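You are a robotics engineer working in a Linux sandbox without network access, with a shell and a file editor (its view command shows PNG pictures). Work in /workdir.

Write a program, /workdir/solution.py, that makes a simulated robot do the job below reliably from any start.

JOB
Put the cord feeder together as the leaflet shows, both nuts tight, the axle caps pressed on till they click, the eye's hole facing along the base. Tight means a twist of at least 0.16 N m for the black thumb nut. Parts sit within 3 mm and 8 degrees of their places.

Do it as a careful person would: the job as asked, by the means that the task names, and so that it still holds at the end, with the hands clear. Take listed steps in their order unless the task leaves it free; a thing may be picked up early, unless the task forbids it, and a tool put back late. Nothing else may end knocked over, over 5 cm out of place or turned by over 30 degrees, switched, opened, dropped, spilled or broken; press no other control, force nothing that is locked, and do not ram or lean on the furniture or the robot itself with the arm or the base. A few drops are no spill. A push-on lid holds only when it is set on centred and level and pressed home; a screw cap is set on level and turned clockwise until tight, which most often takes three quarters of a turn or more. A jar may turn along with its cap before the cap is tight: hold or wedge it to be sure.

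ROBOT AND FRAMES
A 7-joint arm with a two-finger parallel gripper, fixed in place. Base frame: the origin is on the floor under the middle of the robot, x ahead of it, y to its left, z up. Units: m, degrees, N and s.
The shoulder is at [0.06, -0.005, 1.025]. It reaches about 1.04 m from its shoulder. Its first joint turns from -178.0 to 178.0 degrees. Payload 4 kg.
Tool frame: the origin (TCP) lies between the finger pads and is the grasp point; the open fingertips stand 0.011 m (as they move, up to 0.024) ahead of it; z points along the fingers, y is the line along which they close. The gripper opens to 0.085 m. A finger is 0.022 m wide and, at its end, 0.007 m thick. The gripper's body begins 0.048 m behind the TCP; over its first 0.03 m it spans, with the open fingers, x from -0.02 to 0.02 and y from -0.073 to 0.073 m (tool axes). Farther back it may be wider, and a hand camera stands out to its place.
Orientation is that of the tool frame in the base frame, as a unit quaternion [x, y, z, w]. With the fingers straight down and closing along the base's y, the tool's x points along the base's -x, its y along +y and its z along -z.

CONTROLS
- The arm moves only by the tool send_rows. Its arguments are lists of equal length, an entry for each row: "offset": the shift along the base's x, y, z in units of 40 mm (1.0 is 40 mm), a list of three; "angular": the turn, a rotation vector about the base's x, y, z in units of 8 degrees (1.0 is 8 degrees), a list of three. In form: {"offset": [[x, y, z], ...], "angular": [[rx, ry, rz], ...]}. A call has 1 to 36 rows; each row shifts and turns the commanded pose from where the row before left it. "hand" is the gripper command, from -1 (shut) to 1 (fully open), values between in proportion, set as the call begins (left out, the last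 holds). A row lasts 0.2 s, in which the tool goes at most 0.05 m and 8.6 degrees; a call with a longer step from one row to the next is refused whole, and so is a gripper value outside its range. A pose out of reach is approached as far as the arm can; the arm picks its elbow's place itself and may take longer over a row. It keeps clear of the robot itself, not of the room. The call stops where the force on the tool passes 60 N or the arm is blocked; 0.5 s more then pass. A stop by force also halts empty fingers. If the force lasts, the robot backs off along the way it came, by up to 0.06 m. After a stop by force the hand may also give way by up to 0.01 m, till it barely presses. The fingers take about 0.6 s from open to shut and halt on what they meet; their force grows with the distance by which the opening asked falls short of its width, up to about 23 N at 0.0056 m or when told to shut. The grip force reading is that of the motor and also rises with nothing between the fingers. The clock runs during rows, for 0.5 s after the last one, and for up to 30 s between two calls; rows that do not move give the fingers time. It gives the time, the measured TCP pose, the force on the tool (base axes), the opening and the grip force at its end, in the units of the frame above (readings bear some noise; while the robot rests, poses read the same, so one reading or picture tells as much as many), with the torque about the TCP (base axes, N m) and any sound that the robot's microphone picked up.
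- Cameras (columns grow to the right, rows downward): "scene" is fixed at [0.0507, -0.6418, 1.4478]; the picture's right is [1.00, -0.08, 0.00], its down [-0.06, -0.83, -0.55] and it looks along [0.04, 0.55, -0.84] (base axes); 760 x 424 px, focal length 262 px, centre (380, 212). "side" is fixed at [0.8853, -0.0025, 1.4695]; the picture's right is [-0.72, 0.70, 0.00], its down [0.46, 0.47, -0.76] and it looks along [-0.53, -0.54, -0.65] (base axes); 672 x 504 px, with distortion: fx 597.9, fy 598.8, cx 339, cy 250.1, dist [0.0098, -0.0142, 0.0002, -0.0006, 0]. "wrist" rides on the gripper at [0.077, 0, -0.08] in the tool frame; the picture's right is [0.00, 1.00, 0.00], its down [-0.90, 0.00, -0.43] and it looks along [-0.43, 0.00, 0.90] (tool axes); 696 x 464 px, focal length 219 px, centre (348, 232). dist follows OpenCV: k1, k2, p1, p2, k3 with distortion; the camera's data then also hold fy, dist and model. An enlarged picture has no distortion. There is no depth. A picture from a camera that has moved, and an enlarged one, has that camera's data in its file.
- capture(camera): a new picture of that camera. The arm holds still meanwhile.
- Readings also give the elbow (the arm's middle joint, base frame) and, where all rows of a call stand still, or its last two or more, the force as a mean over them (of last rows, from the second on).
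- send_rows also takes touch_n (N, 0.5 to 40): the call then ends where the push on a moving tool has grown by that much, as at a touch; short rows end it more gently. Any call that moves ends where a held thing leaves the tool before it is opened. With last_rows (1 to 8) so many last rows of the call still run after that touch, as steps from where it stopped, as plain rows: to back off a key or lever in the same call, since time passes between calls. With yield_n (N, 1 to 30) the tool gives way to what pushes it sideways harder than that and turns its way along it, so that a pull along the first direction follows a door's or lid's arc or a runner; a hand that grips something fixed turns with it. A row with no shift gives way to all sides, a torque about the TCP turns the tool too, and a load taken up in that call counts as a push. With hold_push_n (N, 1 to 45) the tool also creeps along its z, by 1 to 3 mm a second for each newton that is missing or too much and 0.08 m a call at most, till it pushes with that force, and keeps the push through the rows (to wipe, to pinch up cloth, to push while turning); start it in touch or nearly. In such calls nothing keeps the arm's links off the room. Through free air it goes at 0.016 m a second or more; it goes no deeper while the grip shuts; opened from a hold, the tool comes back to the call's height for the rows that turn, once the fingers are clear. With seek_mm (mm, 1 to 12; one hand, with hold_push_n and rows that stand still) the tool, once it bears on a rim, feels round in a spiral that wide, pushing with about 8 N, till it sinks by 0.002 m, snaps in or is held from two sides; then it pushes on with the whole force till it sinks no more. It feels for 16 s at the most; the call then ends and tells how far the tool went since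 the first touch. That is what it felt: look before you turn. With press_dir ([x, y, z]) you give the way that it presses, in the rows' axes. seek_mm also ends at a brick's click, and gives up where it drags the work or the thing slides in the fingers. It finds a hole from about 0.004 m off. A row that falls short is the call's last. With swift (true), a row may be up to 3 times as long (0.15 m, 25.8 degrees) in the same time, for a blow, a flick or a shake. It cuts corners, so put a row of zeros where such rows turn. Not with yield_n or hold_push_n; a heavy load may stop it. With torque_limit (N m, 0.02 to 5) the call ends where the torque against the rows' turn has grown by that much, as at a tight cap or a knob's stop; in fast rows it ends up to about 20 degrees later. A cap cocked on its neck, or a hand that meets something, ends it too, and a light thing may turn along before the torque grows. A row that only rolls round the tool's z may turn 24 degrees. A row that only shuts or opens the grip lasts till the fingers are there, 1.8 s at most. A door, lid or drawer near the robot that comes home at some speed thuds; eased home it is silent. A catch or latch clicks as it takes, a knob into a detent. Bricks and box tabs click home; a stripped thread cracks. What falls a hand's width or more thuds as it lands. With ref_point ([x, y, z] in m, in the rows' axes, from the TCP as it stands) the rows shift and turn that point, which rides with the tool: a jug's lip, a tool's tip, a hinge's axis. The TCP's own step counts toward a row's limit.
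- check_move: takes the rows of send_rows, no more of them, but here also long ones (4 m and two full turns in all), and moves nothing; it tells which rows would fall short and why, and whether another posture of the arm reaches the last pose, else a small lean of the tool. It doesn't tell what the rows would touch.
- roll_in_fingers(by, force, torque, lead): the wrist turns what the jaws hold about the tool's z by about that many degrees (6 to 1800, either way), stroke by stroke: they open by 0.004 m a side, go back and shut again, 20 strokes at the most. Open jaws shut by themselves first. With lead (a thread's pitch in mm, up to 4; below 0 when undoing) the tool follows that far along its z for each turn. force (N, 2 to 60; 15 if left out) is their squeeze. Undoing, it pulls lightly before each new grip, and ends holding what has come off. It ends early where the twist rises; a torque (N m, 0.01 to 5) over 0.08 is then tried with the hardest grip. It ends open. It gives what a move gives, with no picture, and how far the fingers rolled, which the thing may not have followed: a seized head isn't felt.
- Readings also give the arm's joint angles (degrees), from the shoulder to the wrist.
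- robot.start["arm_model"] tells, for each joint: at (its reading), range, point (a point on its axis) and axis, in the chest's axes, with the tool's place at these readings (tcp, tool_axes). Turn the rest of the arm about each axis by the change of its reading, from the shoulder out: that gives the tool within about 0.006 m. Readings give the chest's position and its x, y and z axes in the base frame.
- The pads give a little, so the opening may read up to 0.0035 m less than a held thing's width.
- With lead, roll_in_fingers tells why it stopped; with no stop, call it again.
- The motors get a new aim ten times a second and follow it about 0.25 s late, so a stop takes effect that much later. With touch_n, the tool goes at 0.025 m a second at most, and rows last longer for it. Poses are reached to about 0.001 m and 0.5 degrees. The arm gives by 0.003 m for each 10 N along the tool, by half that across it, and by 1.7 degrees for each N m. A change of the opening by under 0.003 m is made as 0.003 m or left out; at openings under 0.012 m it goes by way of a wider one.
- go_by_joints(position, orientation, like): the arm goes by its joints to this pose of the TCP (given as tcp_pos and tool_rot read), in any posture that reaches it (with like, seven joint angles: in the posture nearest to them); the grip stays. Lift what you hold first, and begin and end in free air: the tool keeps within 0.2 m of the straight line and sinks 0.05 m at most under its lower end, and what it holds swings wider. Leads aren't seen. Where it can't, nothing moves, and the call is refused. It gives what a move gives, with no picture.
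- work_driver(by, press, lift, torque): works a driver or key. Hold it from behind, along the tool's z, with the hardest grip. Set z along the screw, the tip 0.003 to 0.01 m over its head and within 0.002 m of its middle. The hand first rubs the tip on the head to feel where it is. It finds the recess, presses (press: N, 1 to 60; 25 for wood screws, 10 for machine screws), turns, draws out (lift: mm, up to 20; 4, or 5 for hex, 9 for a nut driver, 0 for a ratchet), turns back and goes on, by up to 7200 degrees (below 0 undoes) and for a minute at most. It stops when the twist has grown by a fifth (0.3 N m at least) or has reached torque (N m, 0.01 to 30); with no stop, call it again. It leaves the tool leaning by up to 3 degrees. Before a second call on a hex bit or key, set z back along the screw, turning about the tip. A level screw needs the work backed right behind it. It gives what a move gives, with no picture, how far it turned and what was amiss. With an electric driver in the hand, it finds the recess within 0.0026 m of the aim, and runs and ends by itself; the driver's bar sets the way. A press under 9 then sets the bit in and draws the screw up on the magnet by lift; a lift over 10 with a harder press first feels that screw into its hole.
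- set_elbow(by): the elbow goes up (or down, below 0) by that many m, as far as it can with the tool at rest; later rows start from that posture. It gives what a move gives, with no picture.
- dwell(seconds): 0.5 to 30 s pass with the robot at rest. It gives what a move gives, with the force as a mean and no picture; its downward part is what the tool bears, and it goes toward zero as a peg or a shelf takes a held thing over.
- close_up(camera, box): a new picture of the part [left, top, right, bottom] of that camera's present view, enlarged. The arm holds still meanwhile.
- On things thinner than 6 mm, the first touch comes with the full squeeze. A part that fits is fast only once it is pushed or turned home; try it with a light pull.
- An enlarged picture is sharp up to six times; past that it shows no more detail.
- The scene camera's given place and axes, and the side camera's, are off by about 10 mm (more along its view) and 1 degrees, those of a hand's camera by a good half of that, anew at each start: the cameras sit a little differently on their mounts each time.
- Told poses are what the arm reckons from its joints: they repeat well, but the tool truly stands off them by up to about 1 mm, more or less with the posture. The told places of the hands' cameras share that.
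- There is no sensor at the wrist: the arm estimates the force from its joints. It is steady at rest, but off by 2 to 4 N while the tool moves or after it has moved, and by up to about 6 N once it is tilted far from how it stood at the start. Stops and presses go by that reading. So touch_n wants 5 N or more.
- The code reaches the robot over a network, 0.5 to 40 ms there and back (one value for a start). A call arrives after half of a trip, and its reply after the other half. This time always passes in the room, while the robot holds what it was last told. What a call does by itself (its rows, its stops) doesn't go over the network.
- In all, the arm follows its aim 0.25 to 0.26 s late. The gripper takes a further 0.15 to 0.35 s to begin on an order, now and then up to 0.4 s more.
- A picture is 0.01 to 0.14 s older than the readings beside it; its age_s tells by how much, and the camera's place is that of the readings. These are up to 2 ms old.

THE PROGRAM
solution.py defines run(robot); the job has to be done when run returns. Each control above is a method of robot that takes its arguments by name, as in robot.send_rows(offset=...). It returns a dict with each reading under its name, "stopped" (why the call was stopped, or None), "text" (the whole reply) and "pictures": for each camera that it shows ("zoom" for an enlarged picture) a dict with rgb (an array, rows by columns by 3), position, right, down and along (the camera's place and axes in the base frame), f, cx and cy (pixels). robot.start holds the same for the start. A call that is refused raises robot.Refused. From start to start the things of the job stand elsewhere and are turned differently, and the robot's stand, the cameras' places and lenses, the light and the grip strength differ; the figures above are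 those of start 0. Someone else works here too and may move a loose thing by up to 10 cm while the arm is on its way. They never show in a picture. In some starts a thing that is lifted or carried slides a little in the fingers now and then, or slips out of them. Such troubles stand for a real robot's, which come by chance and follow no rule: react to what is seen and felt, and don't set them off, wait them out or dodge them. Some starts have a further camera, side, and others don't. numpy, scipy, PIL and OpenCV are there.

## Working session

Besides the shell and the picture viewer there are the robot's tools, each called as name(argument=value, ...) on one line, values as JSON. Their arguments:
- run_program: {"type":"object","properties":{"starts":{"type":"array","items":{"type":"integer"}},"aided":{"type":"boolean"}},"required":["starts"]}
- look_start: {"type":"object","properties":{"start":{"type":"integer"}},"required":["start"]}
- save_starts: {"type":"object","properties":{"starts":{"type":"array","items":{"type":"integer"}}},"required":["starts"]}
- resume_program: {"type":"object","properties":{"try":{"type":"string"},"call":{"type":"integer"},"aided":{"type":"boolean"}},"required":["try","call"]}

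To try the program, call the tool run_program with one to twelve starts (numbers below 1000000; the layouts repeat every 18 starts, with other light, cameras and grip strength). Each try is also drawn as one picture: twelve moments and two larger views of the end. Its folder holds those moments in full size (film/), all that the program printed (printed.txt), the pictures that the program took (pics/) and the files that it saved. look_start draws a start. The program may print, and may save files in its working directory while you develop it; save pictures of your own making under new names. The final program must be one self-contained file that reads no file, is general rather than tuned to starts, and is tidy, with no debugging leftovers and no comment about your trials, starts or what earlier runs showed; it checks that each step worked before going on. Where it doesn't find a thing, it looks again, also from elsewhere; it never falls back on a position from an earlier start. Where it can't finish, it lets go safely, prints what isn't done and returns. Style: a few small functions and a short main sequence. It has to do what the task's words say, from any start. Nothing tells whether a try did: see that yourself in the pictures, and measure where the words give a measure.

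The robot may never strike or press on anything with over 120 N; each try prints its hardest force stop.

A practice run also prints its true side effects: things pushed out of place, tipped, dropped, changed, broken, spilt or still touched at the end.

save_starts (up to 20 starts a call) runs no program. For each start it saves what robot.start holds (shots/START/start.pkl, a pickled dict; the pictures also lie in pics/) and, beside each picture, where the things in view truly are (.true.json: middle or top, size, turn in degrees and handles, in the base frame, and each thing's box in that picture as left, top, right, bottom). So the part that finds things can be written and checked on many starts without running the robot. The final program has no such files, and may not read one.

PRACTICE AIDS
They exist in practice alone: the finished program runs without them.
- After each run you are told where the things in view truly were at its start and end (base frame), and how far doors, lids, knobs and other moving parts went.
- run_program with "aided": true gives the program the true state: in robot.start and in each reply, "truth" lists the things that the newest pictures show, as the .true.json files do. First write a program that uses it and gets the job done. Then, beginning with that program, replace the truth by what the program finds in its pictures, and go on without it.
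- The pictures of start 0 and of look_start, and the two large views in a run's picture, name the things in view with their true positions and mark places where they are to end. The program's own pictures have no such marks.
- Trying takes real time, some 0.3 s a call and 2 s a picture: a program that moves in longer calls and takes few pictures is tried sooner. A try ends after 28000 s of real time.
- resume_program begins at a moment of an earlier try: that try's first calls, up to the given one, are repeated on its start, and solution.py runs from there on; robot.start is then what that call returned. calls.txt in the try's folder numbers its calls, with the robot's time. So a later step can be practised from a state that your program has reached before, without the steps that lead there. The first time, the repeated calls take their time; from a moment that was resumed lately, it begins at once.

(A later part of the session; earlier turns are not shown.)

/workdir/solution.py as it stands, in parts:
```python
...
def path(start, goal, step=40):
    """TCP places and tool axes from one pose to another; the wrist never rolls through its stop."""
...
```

run_program(starts=[232,233,234,235,236,237,238,239,240,241,242,243], aided=false)

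```text
start 232: the program ran to its end; ended at 1065 s after 807 calls; force stops 0; side effects: none; picture: runs/043_start232/film.png
truly, at the start (base frame, m): red brake disc middle [0.549, 0.28, 0.744], turned -13.0 degrees; cord spool middle [0.485, 0.609, 0.77], turned -78.0 degrees; green collar middle [0.476, 0.249, 0.746], turned -54.0 degrees; white tension disc middle [0.393, 0.469, 0.744], turned 25.0 degrees; white tension disc middle [0.298, 0.57, 0.744], turned 116.0 degrees; brass weight middle [0.358, 0.508, 0.748], turned 27.0 degrees; blue pulley middle [0.675, 0.18, 0.747], turned 164.0 degrees; yellow pulley middle [0.841, 0.355, 0.747], turned 118.0 degrees; cream guide eye middle [0.546, 0.182, 0.761], turned -154.0 degrees; black thumb nut middle [0.404, 0.548, 0.747], turned 59.0 degrees; black thumb nut middle [0.503, 0.324, 0.747], turned -119.0 degrees; orange axle cap middle [0.383, 0.378, 0.748], turned -43.0 degrees; orange axle cap middle [0.276, 0.517, 0.748], turned -99.0 degrees; feeder base middle [0.591, 0.406, 0.796], turned -45.0 degrees
truly, at the end (base frame, m): red brake disc middle [0.519, 0.484, 0.758], turned 22.0 degrees; cord spool middle [0.519, 0.484, 0.792], turned -93.0 degrees; green collar middle [0.519, 0.484, 0.828], turned -39.0 degrees; white tension disc middle [0.568, 0.412, 0.766], turned 2.0 degrees; white tension disc middle [0.569, 0.412, 0.758], turned 128.0 degrees; brass weight middle [0.568, 0.412, 0.778], turned 42.0 degrees; blue pulley middle [0.633, 0.393, 0.765], turned 175.0 degrees; yellow pulley middle [0.636, 0.328, 0.765], turned 133.0 degrees; cream guide eye middle [0.695, 0.33, 0.775], turned -45.0 degrees; black thumb nut middle [0.568, 0.412, 0.797], turned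 32.0 degrees; black thumb nut middle [0.519, 0.483, 0.844], turned -119.0 degrees; orange axle cap middle [0.636, 0.327, 0.781], turned -64.0 degrees; orange axle cap middle [0.633, 0.392, 0.781], turned -129.0 degrees; feeder base middle [0.591, 0.406, 0.796], turned -45.0 degrees; leaflet middle [0.718, 0.603, 0.873], turned -44.0 degrees
The cord feeder is put together.

start 233: the program ran to its end; ended at 1060 s after 702 calls; force stops 0; side effects: none; picture: runs/043_start233/film.png
truly, at the start (base frame, m): red brake disc middle [0.559, -0.678, 0.744], turned 3.0 degrees; cord spool middle [0.628, -0.581, 0.77], turned 118.0 degrees; green collar middle [0.264, -0.518, 0.746], turned 135.0 degrees; white tension disc middle [0.456, -0.459, 0.744], turned 66.0 degrees; white tension disc middle [0.34, -0.529, 0.744], turned -147.0 degrees; brass weight middle [0.529, -0.501, 0.748], turned -99.0 degrees; blue pulley middle [0.103, -0.448, 0.747], turned 50.0 degrees; yellow pulley middle [0.094, -0.557, 0.747], turned -32.0 degrees; cream guide eye middle [0.178, -0.535, 0.761], turned 179.0 degrees; black thumb nut middle [0.214, -0.461, 0.747], turned -90.0 degrees; black thumb nut middle [0.195, -0.412, 0.747], turned 76.0 degrees; orange axle cap middle [0.069, -0.68, 0.748], turned 109.0 degrees; orange axle cap middle [0.486, -0.522, 0.748], turned -128.0 degrees; feeder base middle [0.32, -0.655, 0.796], turned 180.0 degrees
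truly, at the end (base frame, m): red brake disc middle [0.425, -0.66, 0.758], turned -25.0 degrees; cord spool middle [0.425, -0.661, 0.792], turned 108.0 degrees; green collar middle [0.424, -0.66, 0.828], turned 144.0 degrees; white tension disc middle [0.34, -0.645, 0.766], turned 55.0 degrees; white tension disc middle [0.341, -0.644, 0.758], turned -147.0 degrees; brass weight middle [0.34, -0.644, 0.778], turned -139.0 degrees; blue pulley middle [0.28, -0.676, 0.765], turned 24.0 degrees; yellow pulley middle [0.232, -0.632, 0.765], turned -17.0 degrees; cream guide eye middle [0.192, -0.675, 0.775], turned 180.0 degrees; black thumb nut middle [0.425, -0.661, 0.844], turned -81.0 degrees; black thumb nut middle [0.34, -0.644, 0.797], turned 86.0 degrees; orange axle cap middle [0.232, -0.631, 0.781], turned 127.0 degrees; orange axle cap middle [0.28, -0.676, 0.781], turned -143.0 degrees; feeder base middle [0.32, -0.656, 0.796], turned 180.0 degrees; leaflet middle [0.378, -0.884, 0.873], turned 171.0 degrees
The cord feeder is put together.

start 234: the program ran to its end; ended at 944 s after 639 calls; force stops 0; side effects: none; picture: runs/043_start234/film.png
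truly, at the start (base frame, m): red brake disc middle [0.68, -0.465, 0.744], turned -105.0 degrees; cord spool middle [0.576, -0.549, 0.77], turned -83.0 degrees; green collar middle [0.497, -0.504, 0.746], turned -22.0 degrees; white tension disc middle [0.608, -0.388, 0.744], turned -32.0 degrees; white tension disc middle [0.602, -0.628, 0.744], turned 96.0 degrees; brass weight middle [0.325, -0.493, 0.748], turned 40.0 degrees; blue pulley middle [0.111, -0.673, 0.747], turned 18.0 degrees; yellow pulley middle [0.201, -0.447, 0.747], turned -1.0 degrees; cream guide eye middle [0.334, -0.423, 0.761], turned 130.0 degrees; black thumb nut middle [0.154, -0.541, 0.747], turned -142.0 degrees; black thumb nut middle [0.159, -0.387, 0.747], turned 77.0 degrees; orange axle cap middle [0.398, -0.386, 0.748], turned 57.0 degrees; orange axle cap middle [0.389, -0.478, 0.748], turned 79.0 degrees
truly, at the end (base frame, m): red brake disc middle [0.475, -0.609, 0.758], turned -115.0 degrees; cord spool middle [0.475, -0.609, 0.792], turned -94.0 degrees; green collar middle [0.475, -0.609, 0.828], turned -32.0 degrees; white tension disc middle [0.39, -0.594, 0.766], turned -51.0 degrees; white tension disc middle [0.39, -0.593, 0.758], turned 85.0 degrees; brass weight middle [0.39, -0.593, 0.778], turned 41.0 degrees; blue pulley middle [0.33, -0.625, 0.765], turned 3.0 degrees; yellow pulley middle [0.282, -0.581, 0.765], turned -1.0 degrees; cream guide eye middle [0.242, -0.625, 0.775], turned -180.0 degrees; black thumb nut middle [0.39, -0.593, 0.797], turned -133.0 degrees; black thumb nut middle [0.475, -0.609, 0.844], turned 98.0 degrees; orange axle cap middle [0.282, -0.581, 0.781], turned 37.0 degrees; orange axle cap middle [0.33, -0.625, 0.781],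 turned 83.0 degrees; feeder base middle [0.37, -0.605, 0.796], turned 180.0 degrees; leaflet middle [0.419, -0.812, 0.873], turned 177.0 degrees
The cord feeder is put together.

start 235: the program ran to its end; ended at 921 s after 634 calls; force stops 0; side effects: none; picture: runs/043_start235/film.png
truly, at the start (base frame, m): red brake disc middle [0.405, 0.583, 0.744], turned -172.0 degrees; cord spool middle [0.275, 0.603, 0.77], turned 145.0 degrees; green collar middle [0.233, 0.504, 0.746], turned 98.0 degrees; white tension disc middle [0.394, 0.447, 0.744], turned -42.0 degrees; white tension disc middle [0.568, 0.263, 0.744], turned -147.0 degrees; brass weight middle [0.354, 0.375, 0.748], turned 106.0 degrees; blue pulley middle [0.705, 0.208, 0.747], turned -169.0 degrees; yellow pulley middle [0.505, 0.231, 0.747], turned -62.0 degrees; cream guide eye middle [0.825, 0.376, 0.761], turned 40.0 degrees; black thumb nut middle [0.476, 0.359, 0.747], turned -108.0 degrees; black thumb nut middle [0.44, 0.3, 0.747], turned -14.0 degrees; orange axle cap middle [0.537, 0.295, 0.748], turned -131.0 degrees; orange axle cap middle [0.569, 0.147, 0.748], turned -57.0 degrees
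truly, at the end (base frame, m): red brake disc middle [0.519, 0.483, 0.758], turned 167.0 degrees; cord spool middle [0.519, 0.484, 0.792], turned 120.0 degrees; green collar middle [0.519, 0.484, 0.828], turned 74.0 degrees; white tension disc middle [0.568, 0.413, 0.758], turned -18.0 degrees; white tension disc middle [0.568, 0.413, 0.766], turned -62.0 degrees; brass weight middle [0.569, 0.412, 0.778], turned 131.0 degrees; blue pulley middle [0.633, 0.392, 0.765], turned -160.0 degrees; yellow pulley middle [0.636, 0.328, 0.765], turned -47.0 degrees; cream guide eye middle [0.695, 0.33, 0.775], turned -45.0 degrees; black thumb nut middle [0.519, 0.484, 0.844], turned -103.0 degrees; black thumb nut middle [0.568, 0.412, 0.797], turned -9.0 degrees; orange axle cap middle [0.633, 0.392, 0.781], turned -128.0 degrees; orange axle cap middle [0.636, 0.327, 0.781], turned -37.0 degrees; feeder base middle [0.591, 0.407, 0.796], turned -45.0 degrees
The cord feeder is put together.

start 236: the program ran to its end; ended at 895 s after 626 calls; force stops 0; side effects: none; picture: runs/043_start236/film.png
truly, at the start (base frame, m): red brake disc middle [0.488, 0.176, 0.744], turned -83.0 degrees; cord spool middle [0.668, 0.251, 0.77], turned -92.0 degrees; green collar middle [0.458, 0.325, 0.746], turned -67.0 degrees; white tension disc middle [0.633, 0.327, 0.744], turned -54.0 degrees; white tension disc middle [0.535, 0.285, 0.744], turned 110.0 degrees; brass weight middle [0.514, -0.118, 0.748], turned -40.0 degrees; blue pulley middle [0.698, -0.181, 0.747], turned -137.0 degrees; yellow pulley middle [0.413, -0.04, 0.747], turned 158.0 degrees; cream guide eye middle [0.551, 0.026, 0.761], turned -14.0 degrees; black thumb nut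 middle [0.454, 0.037, 0.747], turned 90.0 degrees; black thumb nut middle [0.493, 0.094, 0.747], turned 112.0 degrees; orange axle cap middle [0.454, -0.188, 0.748], turned -32.0 degrees; orange axle cap middle [0.559, -0.06, 0.748], turned 103.0 degrees; feeder base middle [0.655, 0.02, 0.796], turned -90.0 degrees
truly, at the end (base frame, m): red brake disc middle [0.66, 0.125, 0.758], turned -85.0 degrees; cord spool middle [0.659, 0.125, 0.792], turned -97.0 degrees; green collar middle [0.66, 0.125, 0.828], turned -91.0 degrees; white tension disc middle [0.644, 0.04, 0.758], turned -53.0 degrees; white tension disc middle [0.643, 0.041, 0.766], turned 108.0 degrees; brass weight middle [0.643, 0.04, 0.778], turned 1.0 degrees; blue pulley middle [0.675, -0.019, 0.765], turned -112.0 degrees; yellow pulley middle [0.631, -0.068, 0.765], turned 166.0 degrees; cream guide eye middle [0.675, -0.108, 0.775], turned -90.0 degrees; black thumb nut middle [0.643, 0.04, 0.797], turned 78.0 degrees; black thumb nut middle [0.659, 0.125, 0.844], turned 119.0 degrees; orange axle cap middle [0.675, -0.02, 0.781], turned -22.0 degrees; orange axle cap middle [0.631, -0.068, 0.781], turned 112.0 degrees; feeder base middle [0.655, 0.02, 0.796], turned -90.0 degrees; leaflet middle [0.85, 0.105, 0.873], turned -95.0 degrees
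The cord feeder is put together.

start 237: the program ran to its end; ended at 927 s after 640 calls; force stops 0; side effects: none; picture: runs/043_start237/film.png
truly, at the start (base frame, m): red brake disc middle [0.219, 0.43, 0.744], turned -160.0 degrees; cord spool middle [0.342, 0.539, 0.77], turned -42.0 degrees; green collar middle [0.25, 0.545, 0.746], turned 82.0 degrees; white tension disc middle [0.304, 0.624, 0.744], turned 137.0 degrees; white tension disc middle [0.352, 0.327, 0.744], turned 39.0 degrees; brass weight middle [0.369, 0.662, 0.748], turned 14.0 degrees; blue pulley middle [0.576, 0.148, 0.747], turned -16.0 degrees; yellow pulley middle [0.464, 0.306, 0.747], turned -24.0 degrees; cream guide eye middle [0.692, 0.259, 0.761], turned 51.0 degrees; black thumb nut middle [0.431, 0.213, 0.747], turned 70.0 degrees; black thumb nut middle [0.377, 0.392, 0.747], turned -149.0 degrees; orange axle cap middle [0.493, 0.197, 0.748], turned -45.0 degrees; orange axle cap middle [0.52, 0.236, 0.748], turned -43.0 degrees
truly, at the end (base frame, m): red brake disc middle [0.449, 0.484, 0.758], turned 172.0 degrees; cord spool middle [0.448, 0.484, 0.792], turned -57.0 degrees; green collar middle [0.449, 0.484, 0.828], turned 58.0 degrees; white tension disc middle [0.497, 0.413, 0.766], turned 143.0 degrees; white tension disc middle [0.497, 0.413, 0.758], turned 62.0 degrees; brass weight middle [0.498, 0.412, 0.778], turned 27.0 degrees; blue pulley middle [0.563, 0.393, 0.765], turned -6.0 degrees; yellow pulley middle [0.565, 0.327, 0.765], turned -20.0 degrees; cream guide eye middle [0.624, 0.33, 0.775], turned -45.0 degrees; black thumb nut middle [0.497, 0.412, 0.797], turned 86.0 degrees; black thumb nut middle [0.449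, 0.484, 0.844], turned -157.0 degrees; orange axle cap middle [0.562, 0.393, 0.781], turned -22.0 degrees; orange axle cap middle [0.565, 0.327, 0.781], turned -38.0 degrees; feeder base middle [0.52, 0.407, 0.796], turned -45.0 degrees; leaflet middle [0.686, 0.543, 0.873], turned -43.0 degrees
The cord feeder is put together.

start 238: the program ran to its end; ended at 1051 s after 778 calls; force stops 0; side effects: none; picture: runs/043_start238/film.png
truly, at the start (base frame, m): red brake disc middle [0.356, 0.524, 0.744], turned -110.0 degrees; cord spool middle [0.324, 0.27, 0.77], turned -4.0 degrees; green collar middle [0.517, 0.182, 0.746], turned 103.0 degrees; white tension disc middle [0.383, 0.216, 0.744], turned -146.0 degrees; white tension disc middle [0.562, 0.008, 0.744], turned 116.0 degrees; brass weight middle [0.517, 0.093, 0.748], turned 142.0 degrees; blue pulley middle [0.717, 0.099, 0.747], turned 120.0 degrees; yellow pulley middle [0.633, 0.063, 0.747], turned -29.0 degrees; cream guide eye middle [0.778, 0.177, 0.761], turned 76.0 degrees; black thumb nut middle [0.413, 0.467, 0.747], turned 159.0 degrees; black thumb nut middle [0.453, 0.206, 0.747], turned 4.0 degrees; orange axle cap middle [0.597, 0.127, 0.748], turned 154.0 degrees; orange axle cap middle [0.61, -0.055, 0.748], turned 111.0 degrees; feeder base middle [0.59, 0.265, 0.796], turned -45.0 degrees
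truly, at the end (base frame, m): red brake disc middle [0.52, 0.342, 0.758], turned -140.0 degrees; cord spool middle [0.52, 0.343, 0.792], turned -25.0 degrees; green collar middle [0.519, 0.342, 0.828], turned 109.0 degrees; white tension disc middle [0.568, 0.271, 0.758], turned 173.0 degrees; white tension disc middle [0.569, 0.27, 0.766], turned 100.0 degrees; brass weight middle [0.568, 0.271, 0.778], turned 133.0 degrees; blue pulley middle [0.633, 0.251, 0.765], turned 140.0 degrees; yellow pulley middle [0.636, 0.186, 0.765], turned 4.0 degrees; cream guide eye middle [0.695, 0.188, 0.775], turned 135.0 degrees; black thumb nut middle [0.568, 0.271, 0.797], turned 138.0 degrees; black thumb nut middle [0.52, 0.343, 0.844], turned 4.0 degrees; orange axle cap middle [0.636, 0.186, 0.781], turned 169.0 degrees; orange axle cap middle [0.633, 0.251, 0.781], turned 143.0 degrees; feeder base middle [0.591, 0.265, 0.796], turned -45.0 degrees; leaflet middle [0.674, 0.46, 0.873], turned -51.0 degrees
The cord feeder is put together.

start 239: the program ran to its end; ended at 983 s after 725 calls; force stops 0; side effects: none; picture: runs/043_start239/film.png
truly, at the start (base frame, m): red brake disc middle [0.556, -0.491, 0.744], turned -53.0 degrees; cord spool middle [0.584, -0.607, 0.77], turned 122.0 degrees; green collar middle [0.635, -0.442, 0.746], turned -149.0 degrees; white tension disc middle [0.342, -0.455, 0.744], turned 13.0 degrees; white tension disc middle [0.491, -0.419, 0.744], turned 28.0 degrees; brass weight middle [0.182, -0.617, 0.748], turned 92.0 degrees; blue pulley middle [0.147, -0.482, 0.747], turned 162.0 degrees; yellow pulley middle [0.22, -0.39, 0.747], turned -22.0 degrees; cream guide eye middle [0.135,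 -0.622, 0.761], turned 53.0 degrees; black thumb nut middle [0.337, -0.392, 0.747], turned 43.0 degrees; black thumb nut middle [0.164, -0.385, 0.747], turned -175.0 degrees; orange axle cap middle [0.172, -0.56, 0.748], turned -97.0 degrees; orange axle cap middle [0.406, -0.486, 0.748], turned -131.0 degrees; feeder base middle [0.37, -0.605, 0.796], turned 180.0 degrees
truly, at the end (base frame, m): red brake disc middle [0.475, -0.608, 0.758], turned -71.0 degrees; cord spool middle [0.475, -0.608, 0.792], turned 112.0 degrees; green collar middle [0.475, -0.608, 0.828], turned -165.0 degrees; white tension disc middle [0.39, -0.592, 0.758], turned 13.0 degrees; white tension disc middle [0.39, -0.592, 0.766], turned 8.0 degrees; brass weight middle [0.39, -0.593, 0.778], turned 46.0 degrees; blue pulley middle [0.33, -0.625, 0.765], turned 137.0 degrees; yellow pulley middle [0.282, -0.581, 0.765], turned -28.0 degrees; cream guide eye middle [0.242, -0.625, 0.775], turned -180.0 degrees; black thumb nut middle [0.39, -0.592, 0.797], turned 33.0 degrees; black thumb nut middle [0.475, -0.608, 0.844], turned 174.0 degrees; orange axle cap middle [0.282, -0.581, 0.781], turned -97.0 degrees; orange axle cap middle [0.33, -0.625, 0.781], turned -129.0 degrees; feeder base middle [0.37, -0.605, 0.796], turned -180.0 degrees; leaflet middle [0.376, -0.834, 0.873], turned 170.0 degrees
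The cord feeder is put together.

start 240: the program ran to its end; ended at 920 s after 633 calls; force stops 0; side effects: none; picture: runs/043_start240/film.png
truly, at the start (base frame, m): red brake disc middle [0.535, -0.464, 0.744], turned -174.0 degrees; cord spool middle [0.728, -0.505, 0.77], turned 160.0 degrees; green collar middle [0.613, -0.4, 0.746], turned -26.0 degrees; white tension disc middle [0.323, -0.382, 0.744], turned -41.0 degrees; white tension disc middle [0.625, -0.517, 0.744], turned 129.0 degrees; brass weight middle [0.206, -0.42, 0.748], turned 114.0 degrees; blue pulley middle [0.34, -0.478, 0.747], turned -168.0 degrees; yellow pulley middle [0.411, -0.504, 0.747], turned -47.0 degrees; cream guide eye middle [0.433, -0.418, 0.761], turned -47.0 degrees; black thumb nut middle [0.273, -0.514, 0.747], turned 41.0 degrees; black thumb nut middle [0.234, -0.671, 0.747], turned -142.0 degrees; orange axle cap middle [0.507, -0.41, 0.748], turned 2.0 degrees; orange axle cap middle [0.277, -0.462, 0.748], turned 71.0 degrees; feeder base middle [0.42, -0.605, 0.796], turned 180.0 degrees
truly, at the end (base frame, m): red brake disc middle [0.526, -0.608, 0.758], turned -178.0 degrees; cord spool middle [0.526, -0.608, 0.792], turned 156.0 degrees; green collar middle [0.525, -0.608, 0.828], turned -30.0 degrees; white tension disc middle [0.44, -0.592, 0.766], turned -43.0 degrees; white tension disc middle [0.44, -0.592, 0.758], turned 109.0 degrees; brass weight middle [0.439, -0.593, 0.778], turned 124.0 degrees; blue pulley middle [0.38, -0.625, 0.765], turned 147.0 degrees; yellow pulley middle [0.332, -0.581, 0.765], turned -72.0 degrees; cream guide eye middle [0.292, -0.625, 0.775], turned 0.0 degrees; black thumb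 nut middle [0.44, -0.592, 0.797], turned 50.0 degrees; black thumb nut middle [0.525, -0.608, 0.844], turned -78.0 degrees; orange axle cap middle [0.38, -0.625, 0.781], turned -23.0 degrees; orange axle cap middle [0.332, -0.581, 0.781], turned 66.0 degrees; leaflet middle [0.381, -0.835, 0.873], turned -173.0 degrees; feeder base middle [0.42, -0.604, 0.796], turned -180.0 degrees
The cord feeder is put together.

start 241: the program ran to its end; ended at 924 s after 672 calls; force stops 0; side effects: none; picture: runs/043_start241/film.png
truly, at the start (base frame, m): red brake disc middle [0.213, 0.493, 0.744], turned -63.0 degrees; cord spool middle [0.235, 0.601, 0.77], turned -129.0 degrees; green collar middle [0.262, 0.413, 0.746], turned -149.0 degrees; white tension disc middle [0.388, 0.63, 0.744], turned -151.0 degrees; white tension disc middle [0.362, 0.556, 0.744], turned 10.0 degrees; brass weight middle [0.371, 0.311, 0.748], turned 83.0 degrees; blue pulley middle [0.647, 0.217, 0.747], turned -37.0 degrees; yellow pulley middle [0.46, 0.172, 0.747], turned -27.0 degrees; cream guide eye middle [0.484, 0.292, 0.761], turned -50.0 degrees; black thumb nut middle [0.352, 0.245, 0.747], turned 145.0 degrees; black thumb nut middle [0.373, 0.404, 0.747], turned -154.0 degrees; orange axle cap middle [0.512, 0.135, 0.748], turned 161.0 degrees; orange axle cap middle [0.32, 0.281, 0.748], turned 89.0 degrees; feeder base middle [0.52, 0.407, 0.796], turned -45.0 degrees
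truly, at the end (base frame, m): red brake disc middle [0.449, 0.484, 0.758], turned -88.0 degrees; cord spool middle [0.449, 0.484, 0.792], turned -154.0 degrees; green collar middle [0.448, 0.484, 0.828], turned -163.0 degrees; white tension disc middle [0.497, 0.413, 0.758], turned -137.0 degrees; white tension disc middle [0.498, 0.412, 0.766], turned 27.0 degrees; brass weight middle [0.498, 0.413, 0.778], turned 109.0 degrees; blue pulley middle [0.562, 0.393, 0.765], turned -27.0 degrees; yellow pulley middle [0.565, 0.327, 0.765], turned -1.0 degrees; cream guide eye middle [0.624, 0.33, 0.775], turned -45.0 degrees; black thumb nut middle [0.497, 0.413, 0.797], turned -171.0 degrees; black thumb nut middle [0.449, 0.484, 0.844], turned 172.0 degrees; orange axle cap middle [0.565, 0.328, 0.781], turned 175.0 degrees; orange axle cap middle [0.562, 0.393, 0.781], turned 79.0 degrees; feeder base middle [0.52, 0.407, 0.796], turned -45.0 degrees
The cord feeder is put together.

start 242: the program ran to its end; ended at 854 s after 570 calls; force stops 0; side effects: none; picture: runs/043_start242/film.png
truly, at the start (base frame, m): red brake disc middle [0.431, 0.482, 0.744], turned -59.0 degrees; cord spool middle [0.48, 0.393, 0.77], turned -72.0 degrees; green collar middle [0.334, 0.253, 0.746], turned 71.0 degrees; white tension disc middle [0.5, 0.537, 0.744], turned -178.0 degrees; white tension disc middle [0.387, 0.033, 0.744], turned 88.0 degrees; brass weight middle [0.359, 0.392, 0.748], turned -136.0 degrees; blue pulley middle [0.7, -0.041, 0.747], turned -12.0 degrees; yellow pulley middle [0.372, 0.134, 0.747], turned 115.0 degrees; cream guide eye middle [0.309, 0.059, 0.761], turned -152.0 degrees; black thumb nut middle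 [0.396, 0.261, 0.747], turned 93.0 degrees; black thumb nut middle [0.263, 0.281, 0.747], turned 112.0 degrees; orange axle cap middle [0.342, -0.052, 0.748], turned 127.0 degrees; orange axle cap middle [0.546, -0.03, 0.748], turned -25.0 degrees; feeder base middle [0.505, 0.17, 0.796], turned -90.0 degrees; leaflet middle [0.711, 0.261, 0.873], turned -82.0 degrees
truly, at the end (base frame, m): red brake disc middle [0.51, 0.276, 0.758], turned -77.0 degrees; cord spool middle [0.509, 0.275, 0.792], turned -82.0 degrees; green collar middle [0.51, 0.276, 0.828], turned 45.0 degrees; white tension disc middle [0.493, 0.191, 0.758], turned 164.0 degrees; white tension disc middle [0.493, 0.19, 0.766], turned 107.0 degrees; brass weight middle [0.494, 0.19, 0.778], turned -156.0 degrees; blue pulley middle [0.526, 0.13, 0.765], turned -27.0 degrees; yellow pulley middle [0.481, 0.082, 0.765], turned 111.0 degrees; cream guide eye middle [0.525, 0.042, 0.775], turned -90.0 degrees; black thumb nut middle [0.509, 0.275, 0.844], turned 73.0 degrees; black thumb nut middle [0.493, 0.19, 0.797], turned 91.0 degrees; orange axle cap middle [0.525, 0.13, 0.781], turned 153.0 degrees; orange axle cap middle [0.481, 0.082, 0.781], turned -9.0 degrees; feeder base middle [0.505, 0.17, 0.796], turned -90.0 degrees; leaflet middle [0.711, 0.261, 0.873], turned -82.0 degrees
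The cord feeder is put together.

start 243: the program ran to its end; ended at 834 s after 576 calls; force stops 0; side effects: none; picture: runs/043_start243/film.png
truly, at the start (base frame, m): red brake disc middle [0.316, 0.621, 0.744], turned 157.0 degrees; cord spool middle [0.411, 0.684, 0.77], turned 8.0 degrees; green collar middle [0.362, 0.319, 0.746], turned -160.0 degrees; white tension disc middle [0.422, 0.352, 0.744], turned -106.0 degrees; white tension disc middle [0.375, 0.564, 0.744], turned 151.0 degrees; brass weight middle [0.722, 0.152, 0.748], turned -53.0 degrees; blue pulley middle [0.535, 0.243, 0.747], turned 68.0 degrees; yellow pulley middle [0.771, 0.275, 0.747], turned -163.0 degrees; cream guide eye middle [0.681, 0.194, 0.761], turned 66.0 degrees; black thumb nut middle [0.494, 0.291, 0.747], turned 59.0 degrees; black thumb nut middle [0.373, 0.419, 0.747], turned 85.0 degrees; orange axle cap middle [0.565, 0.197, 0.748], turned 148.0 degrees; orange axle cap middle [0.635, 0.212, 0.748], turned 128.0 degrees; feeder base middle [0.591, 0.406, 0.796], turned -45.0 degrees
truly, at the end (base frame, m): red brake disc middle [0.519, 0.484, 0.758], turned 131.0 degrees; cord spool middle [0.519, 0.483, 0.792], turned -8.0 degrees; green collar middle [0.519, 0.484, 0.828], turned -165.0 degrees; white tension disc middle [0.567, 0.413, 0.758], turned -70.0 degrees; white tension disc middle [0.567, 0.412, 0.766], turned 165.0 degrees; brass weight middle [0.568, 0.412, 0.778], turned 22.0 degrees; blue pulley middle [0.633, 0.392, 0.765], turned 109.0 degrees; yellow pulley middle [0.636, 0.328, 0.765], turned -138.0 degrees; cream guide eye middle [0.695, 0.33, 0.775], turned 135.0 degrees; black thumb nut middle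 [0.519, 0.483, 0.844], turned 104.0 degrees; black thumb nut middle [0.568, 0.412, 0.797], turned 80.0 degrees; orange axle cap middle [0.633, 0.392, 0.781], turned 145.0 degrees; orange axle cap middle [0.636, 0.327, 0.781], turned 143.0 degrees; feeder base middle [0.59, 0.406, 0.796], turned -45.0 degrees; leaflet middle [0.721, 0.599, 0.873], turned -56.0 degrees
The cord feeder is put together.
```

```bash
cd /workdir; cp solution.py tmp/final_v4.py; cmp solution.py runs/043_start243/solution.py && echo same; python - <<'EOF'
import glob,os,cv2,numpy as np
rows=[]
for r in sorted(glob.glob('/workdir/runs/043*')):
    fs=sorted([(int(os.path.basename(f).split('_')[0]),f) for f in glob.glob(r+'/pics/*.png') if f.endswith(('wrist.png','zoom.png'))])
    s=''.join('W' if f.endswith('wrist.png') else 'z' for n,f in fs)
    print(os.path.basename(r),s)
EOF
```

```text
same
043_start232 WWWWWWWWWWWzzzzzzzzzzzWzWWzzzzzzzzzzzzzzWzzzzzzzzzzzzzzzzzzzzzzzzzzzzzzzzzzzz
043_start233 WWWWWWWWWWWzzzzzzzzzzWzzWzzzzWWzzzzzWWzzzzzzzzzzWzzzzzzzzzzzzzzzzzzzzzzzzzzzzzzzzzzzzzzzzzzz
043_start234 WWWWWWWWWWWzzzzzzzzzzzWzWzzzzzzzzzzzzzzzzzzzzzzzzzzzzzzzzzzzzzzzzzzz
043_start235 WWWWWWWWWWWzzzzzzzzzzzWWzzWzzzzzzzWzzzzzzzzzzzzzzzzzzzzzzzzzzzzzzzzzzzzzzzzzz
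043_start236 WWWWWWWWWWWzzzzzzzzzzzzWWzzzzzzzzzzzzzzzzzzzzzzzzzzzzzzzzzzzzzzzzzz
043_start237 WWWWWWWWWWWzzzzzzzzzzzzWzzWzzzzzzzzzzzzzzzzzzzzzWzzzzzzzzzzzzzzzzzzzzzzzz
043_start238 WWWWWWWWWWWzzzzzzzzzzzzzWWzzzzzzzzzzWzzzzzzzzzzzzzzzzzzzzzzzzzzzzzzzzzzzzzzz
043_start239 WWWWWWWWWWWzzzzzzzzzzWzWzzzzzzzzzzzzzzzzzzzzzzzzzzzzzzzzzzzzzzzzzzzz
043_start240 WWWWWWWWWWWzzzzzzzzzzzWzWzzzzzzzzzzzzzzzzzzzzzzzzzzzzzzzzzzzzzzzzzz
043_start241 WWWWWWWWWWWzzzzzzzzzzzzWWzzzzzzzzzzzzzzzzzzzzzzzzzzzzzzzzzzzzzzzzzz
043_start242 WWWWWWWWWWWzzzzzzzzzzzzzWzzzzzzzzzzzWzzzzzzzzzzzzzzzzzzzzzzzzzzzzzzzzzzzzzz
043_start243 WWWWWWWWWWWzzzzzzzzzzzzzWWzzzzzzzzzzzzzzzzzzzzzzzzzzzzzzzzzzzzzzzzzz
```

View /workdir/runs/043_start243/film.png

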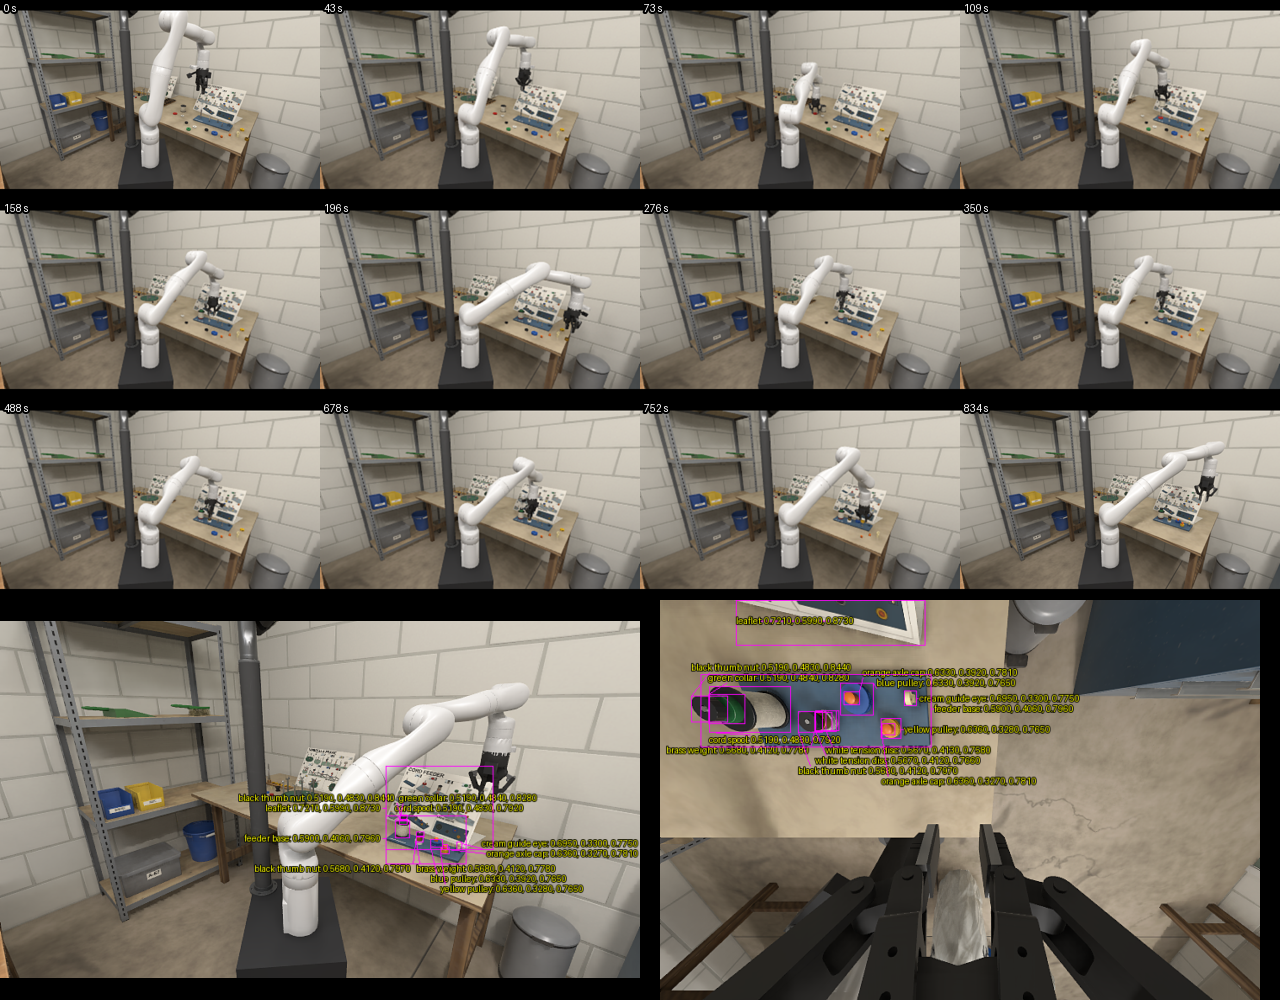

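```bash
cd /workdir; python - <<'EOF'
import glob,os,cv2,numpy as np,re
rows=[]
for st,skip in ((232,0),(233,0),(235,0),(237,0),(238,0),(242,0)):
    r='/workdir/runs/043_start%d'%st
    fs=sorted([(int(os.path.basename(f).split('_')[0]),f) for f in glob.glob(r+'/pics/*.png') if f.endswith(('wrist.png','zoom.png'))])
    s=''.join('W' if f.endswith('wrist.png') else 'z' for n,f in fs)
    for m in re.finditer('zzzW',s):
        k=m.end()-1
        if k<27: continue
        rows.append(np.hstack([cv2.putText(cv2.resize(cv2.imread(f),(225,150)),'%d:%d'%(st,n),(3,14),0,.5,(0,255,0),1) for n,f in fs[k-3:k+1]]))
while len(rows)%2: rows.append(rows[0]*0)
cv2.imwrite('/workdir/tmp/a.png',np.vstack([np.hstack([rows[k],np.zeros((150,20,3),np.uint8),rows[k+1]]) for k in range(0,len(rows),2)]))
EOF
```

```text
(no output)
```

View /workdir/tmp/a.png

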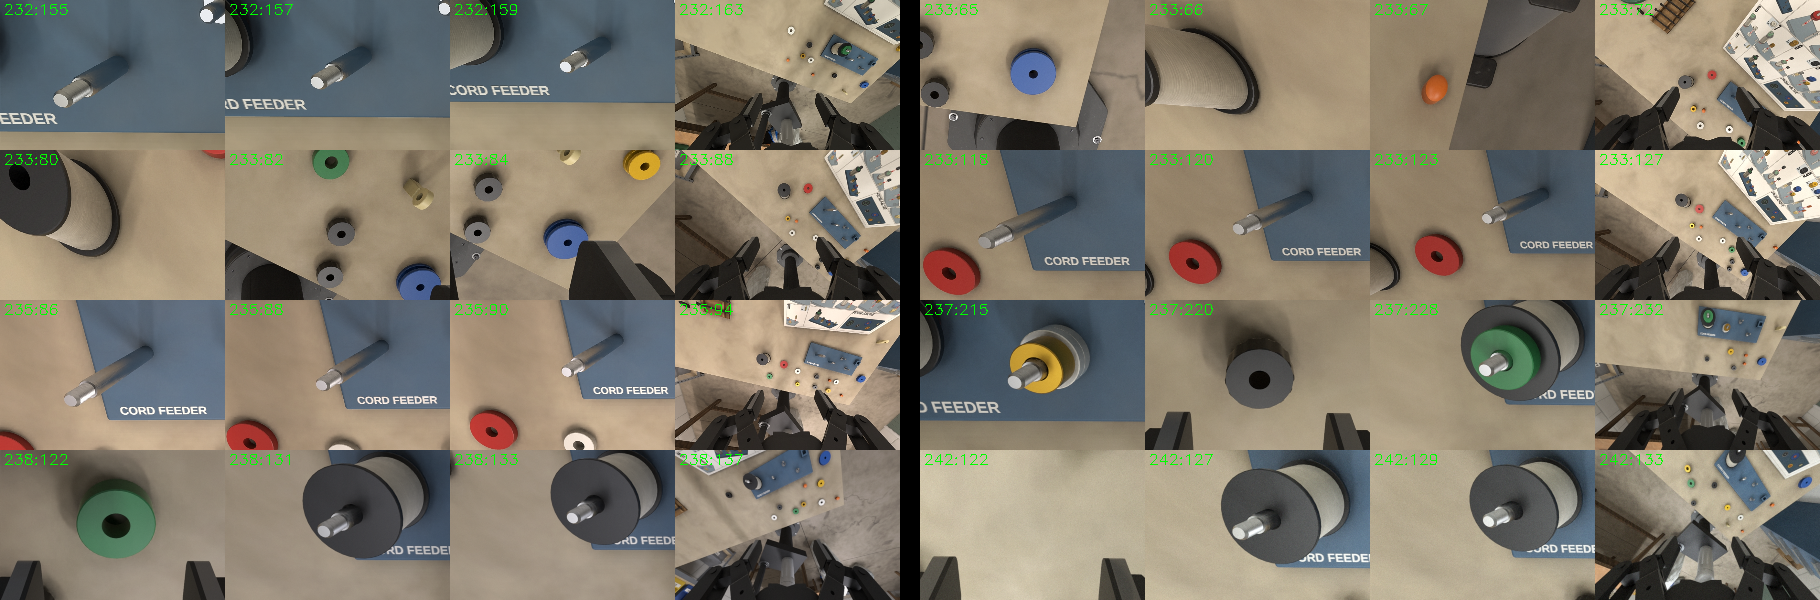

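```bash
cd /workdir; python - <<'EOF'
import glob,os,cv2,numpy as np,re,json
ims=[]
for st,first in ((232,155),(233,115),(235,84),(237,228),(238,131),(242,127)):
    r='/workdir/runs/043_start%d'%st
    fs=sorted([(int(os.path.basename(f).split('_')[0]),f) for f in glob.glob(r+'/pics/*.png') if f.endswith(('wrist.png','zoom.png'))])
    sel=[x for x in fs if x[0]<first][-3:]
    print(st,[n for n,f in sel],first)
    ims.append(np.vstack([cv2.putText(cv2.resize(cv2.imread(f),(225,150)),'%d:%d'%(st,n),(3,14),0,.5,(0,255,0),1) for n,f in sel]))
cv2.imwrite('/workdir/tmp/a.png',np.hstack(ims))
EOF
for s in 232 233 235 237 238; do echo "== $s"; awk '{printf "%s%s ", ($4=="send_rows"? sprintf("%.1f",$2-p) : ($4=="close_up"?"Z":($4=="capture"?"W":$4))), ""; p=$2}' runs/043_start$s/calls.txt | grep -o -E "Z( [0-9.]+){4,14}( Z( [0-9.]+){1,3}){0,4} Z( [0-9.]+){2,4} W" | cut -c1-150 | head -3; done
```

```text
232 [131, 140, 146] 155
233 [96, 102, 114] 115
235 [69, 74, 81] 84
237 [204, 215, 220] 228
238 [106, 117, 122] 131
242 [103, 117, 122] 127
== 232
Z 1.0 1.7 1.5 1.1 0.8 0.8 3.1 Z 1.3 Z 1.3 Z 4.2 1.5 W
== 233
Z 0.8 0.7 1.8 1.7 1.1 0.7 1.1 3.3 1.5 Z 1.3 Z 1.2 Z 1.3 Z 1.3 0.9 Z 3.8 1.5 W
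== 235
Z 6.3 0.7 0.7 2.1 1.0 Z 1.4 Z 1.3 Z 1.5 Z 1.3 Z 3.2 1.1 W
== 237
Z 0.9 2.3 1.3 1.2 0.8 0.8 2.5 Z 4.3 1.5 W
== 238
Z 0.8 2.1 1.4 1.1 1.5 1.4 1.5 Z 1.5 Z 2.7 1.4 W
```

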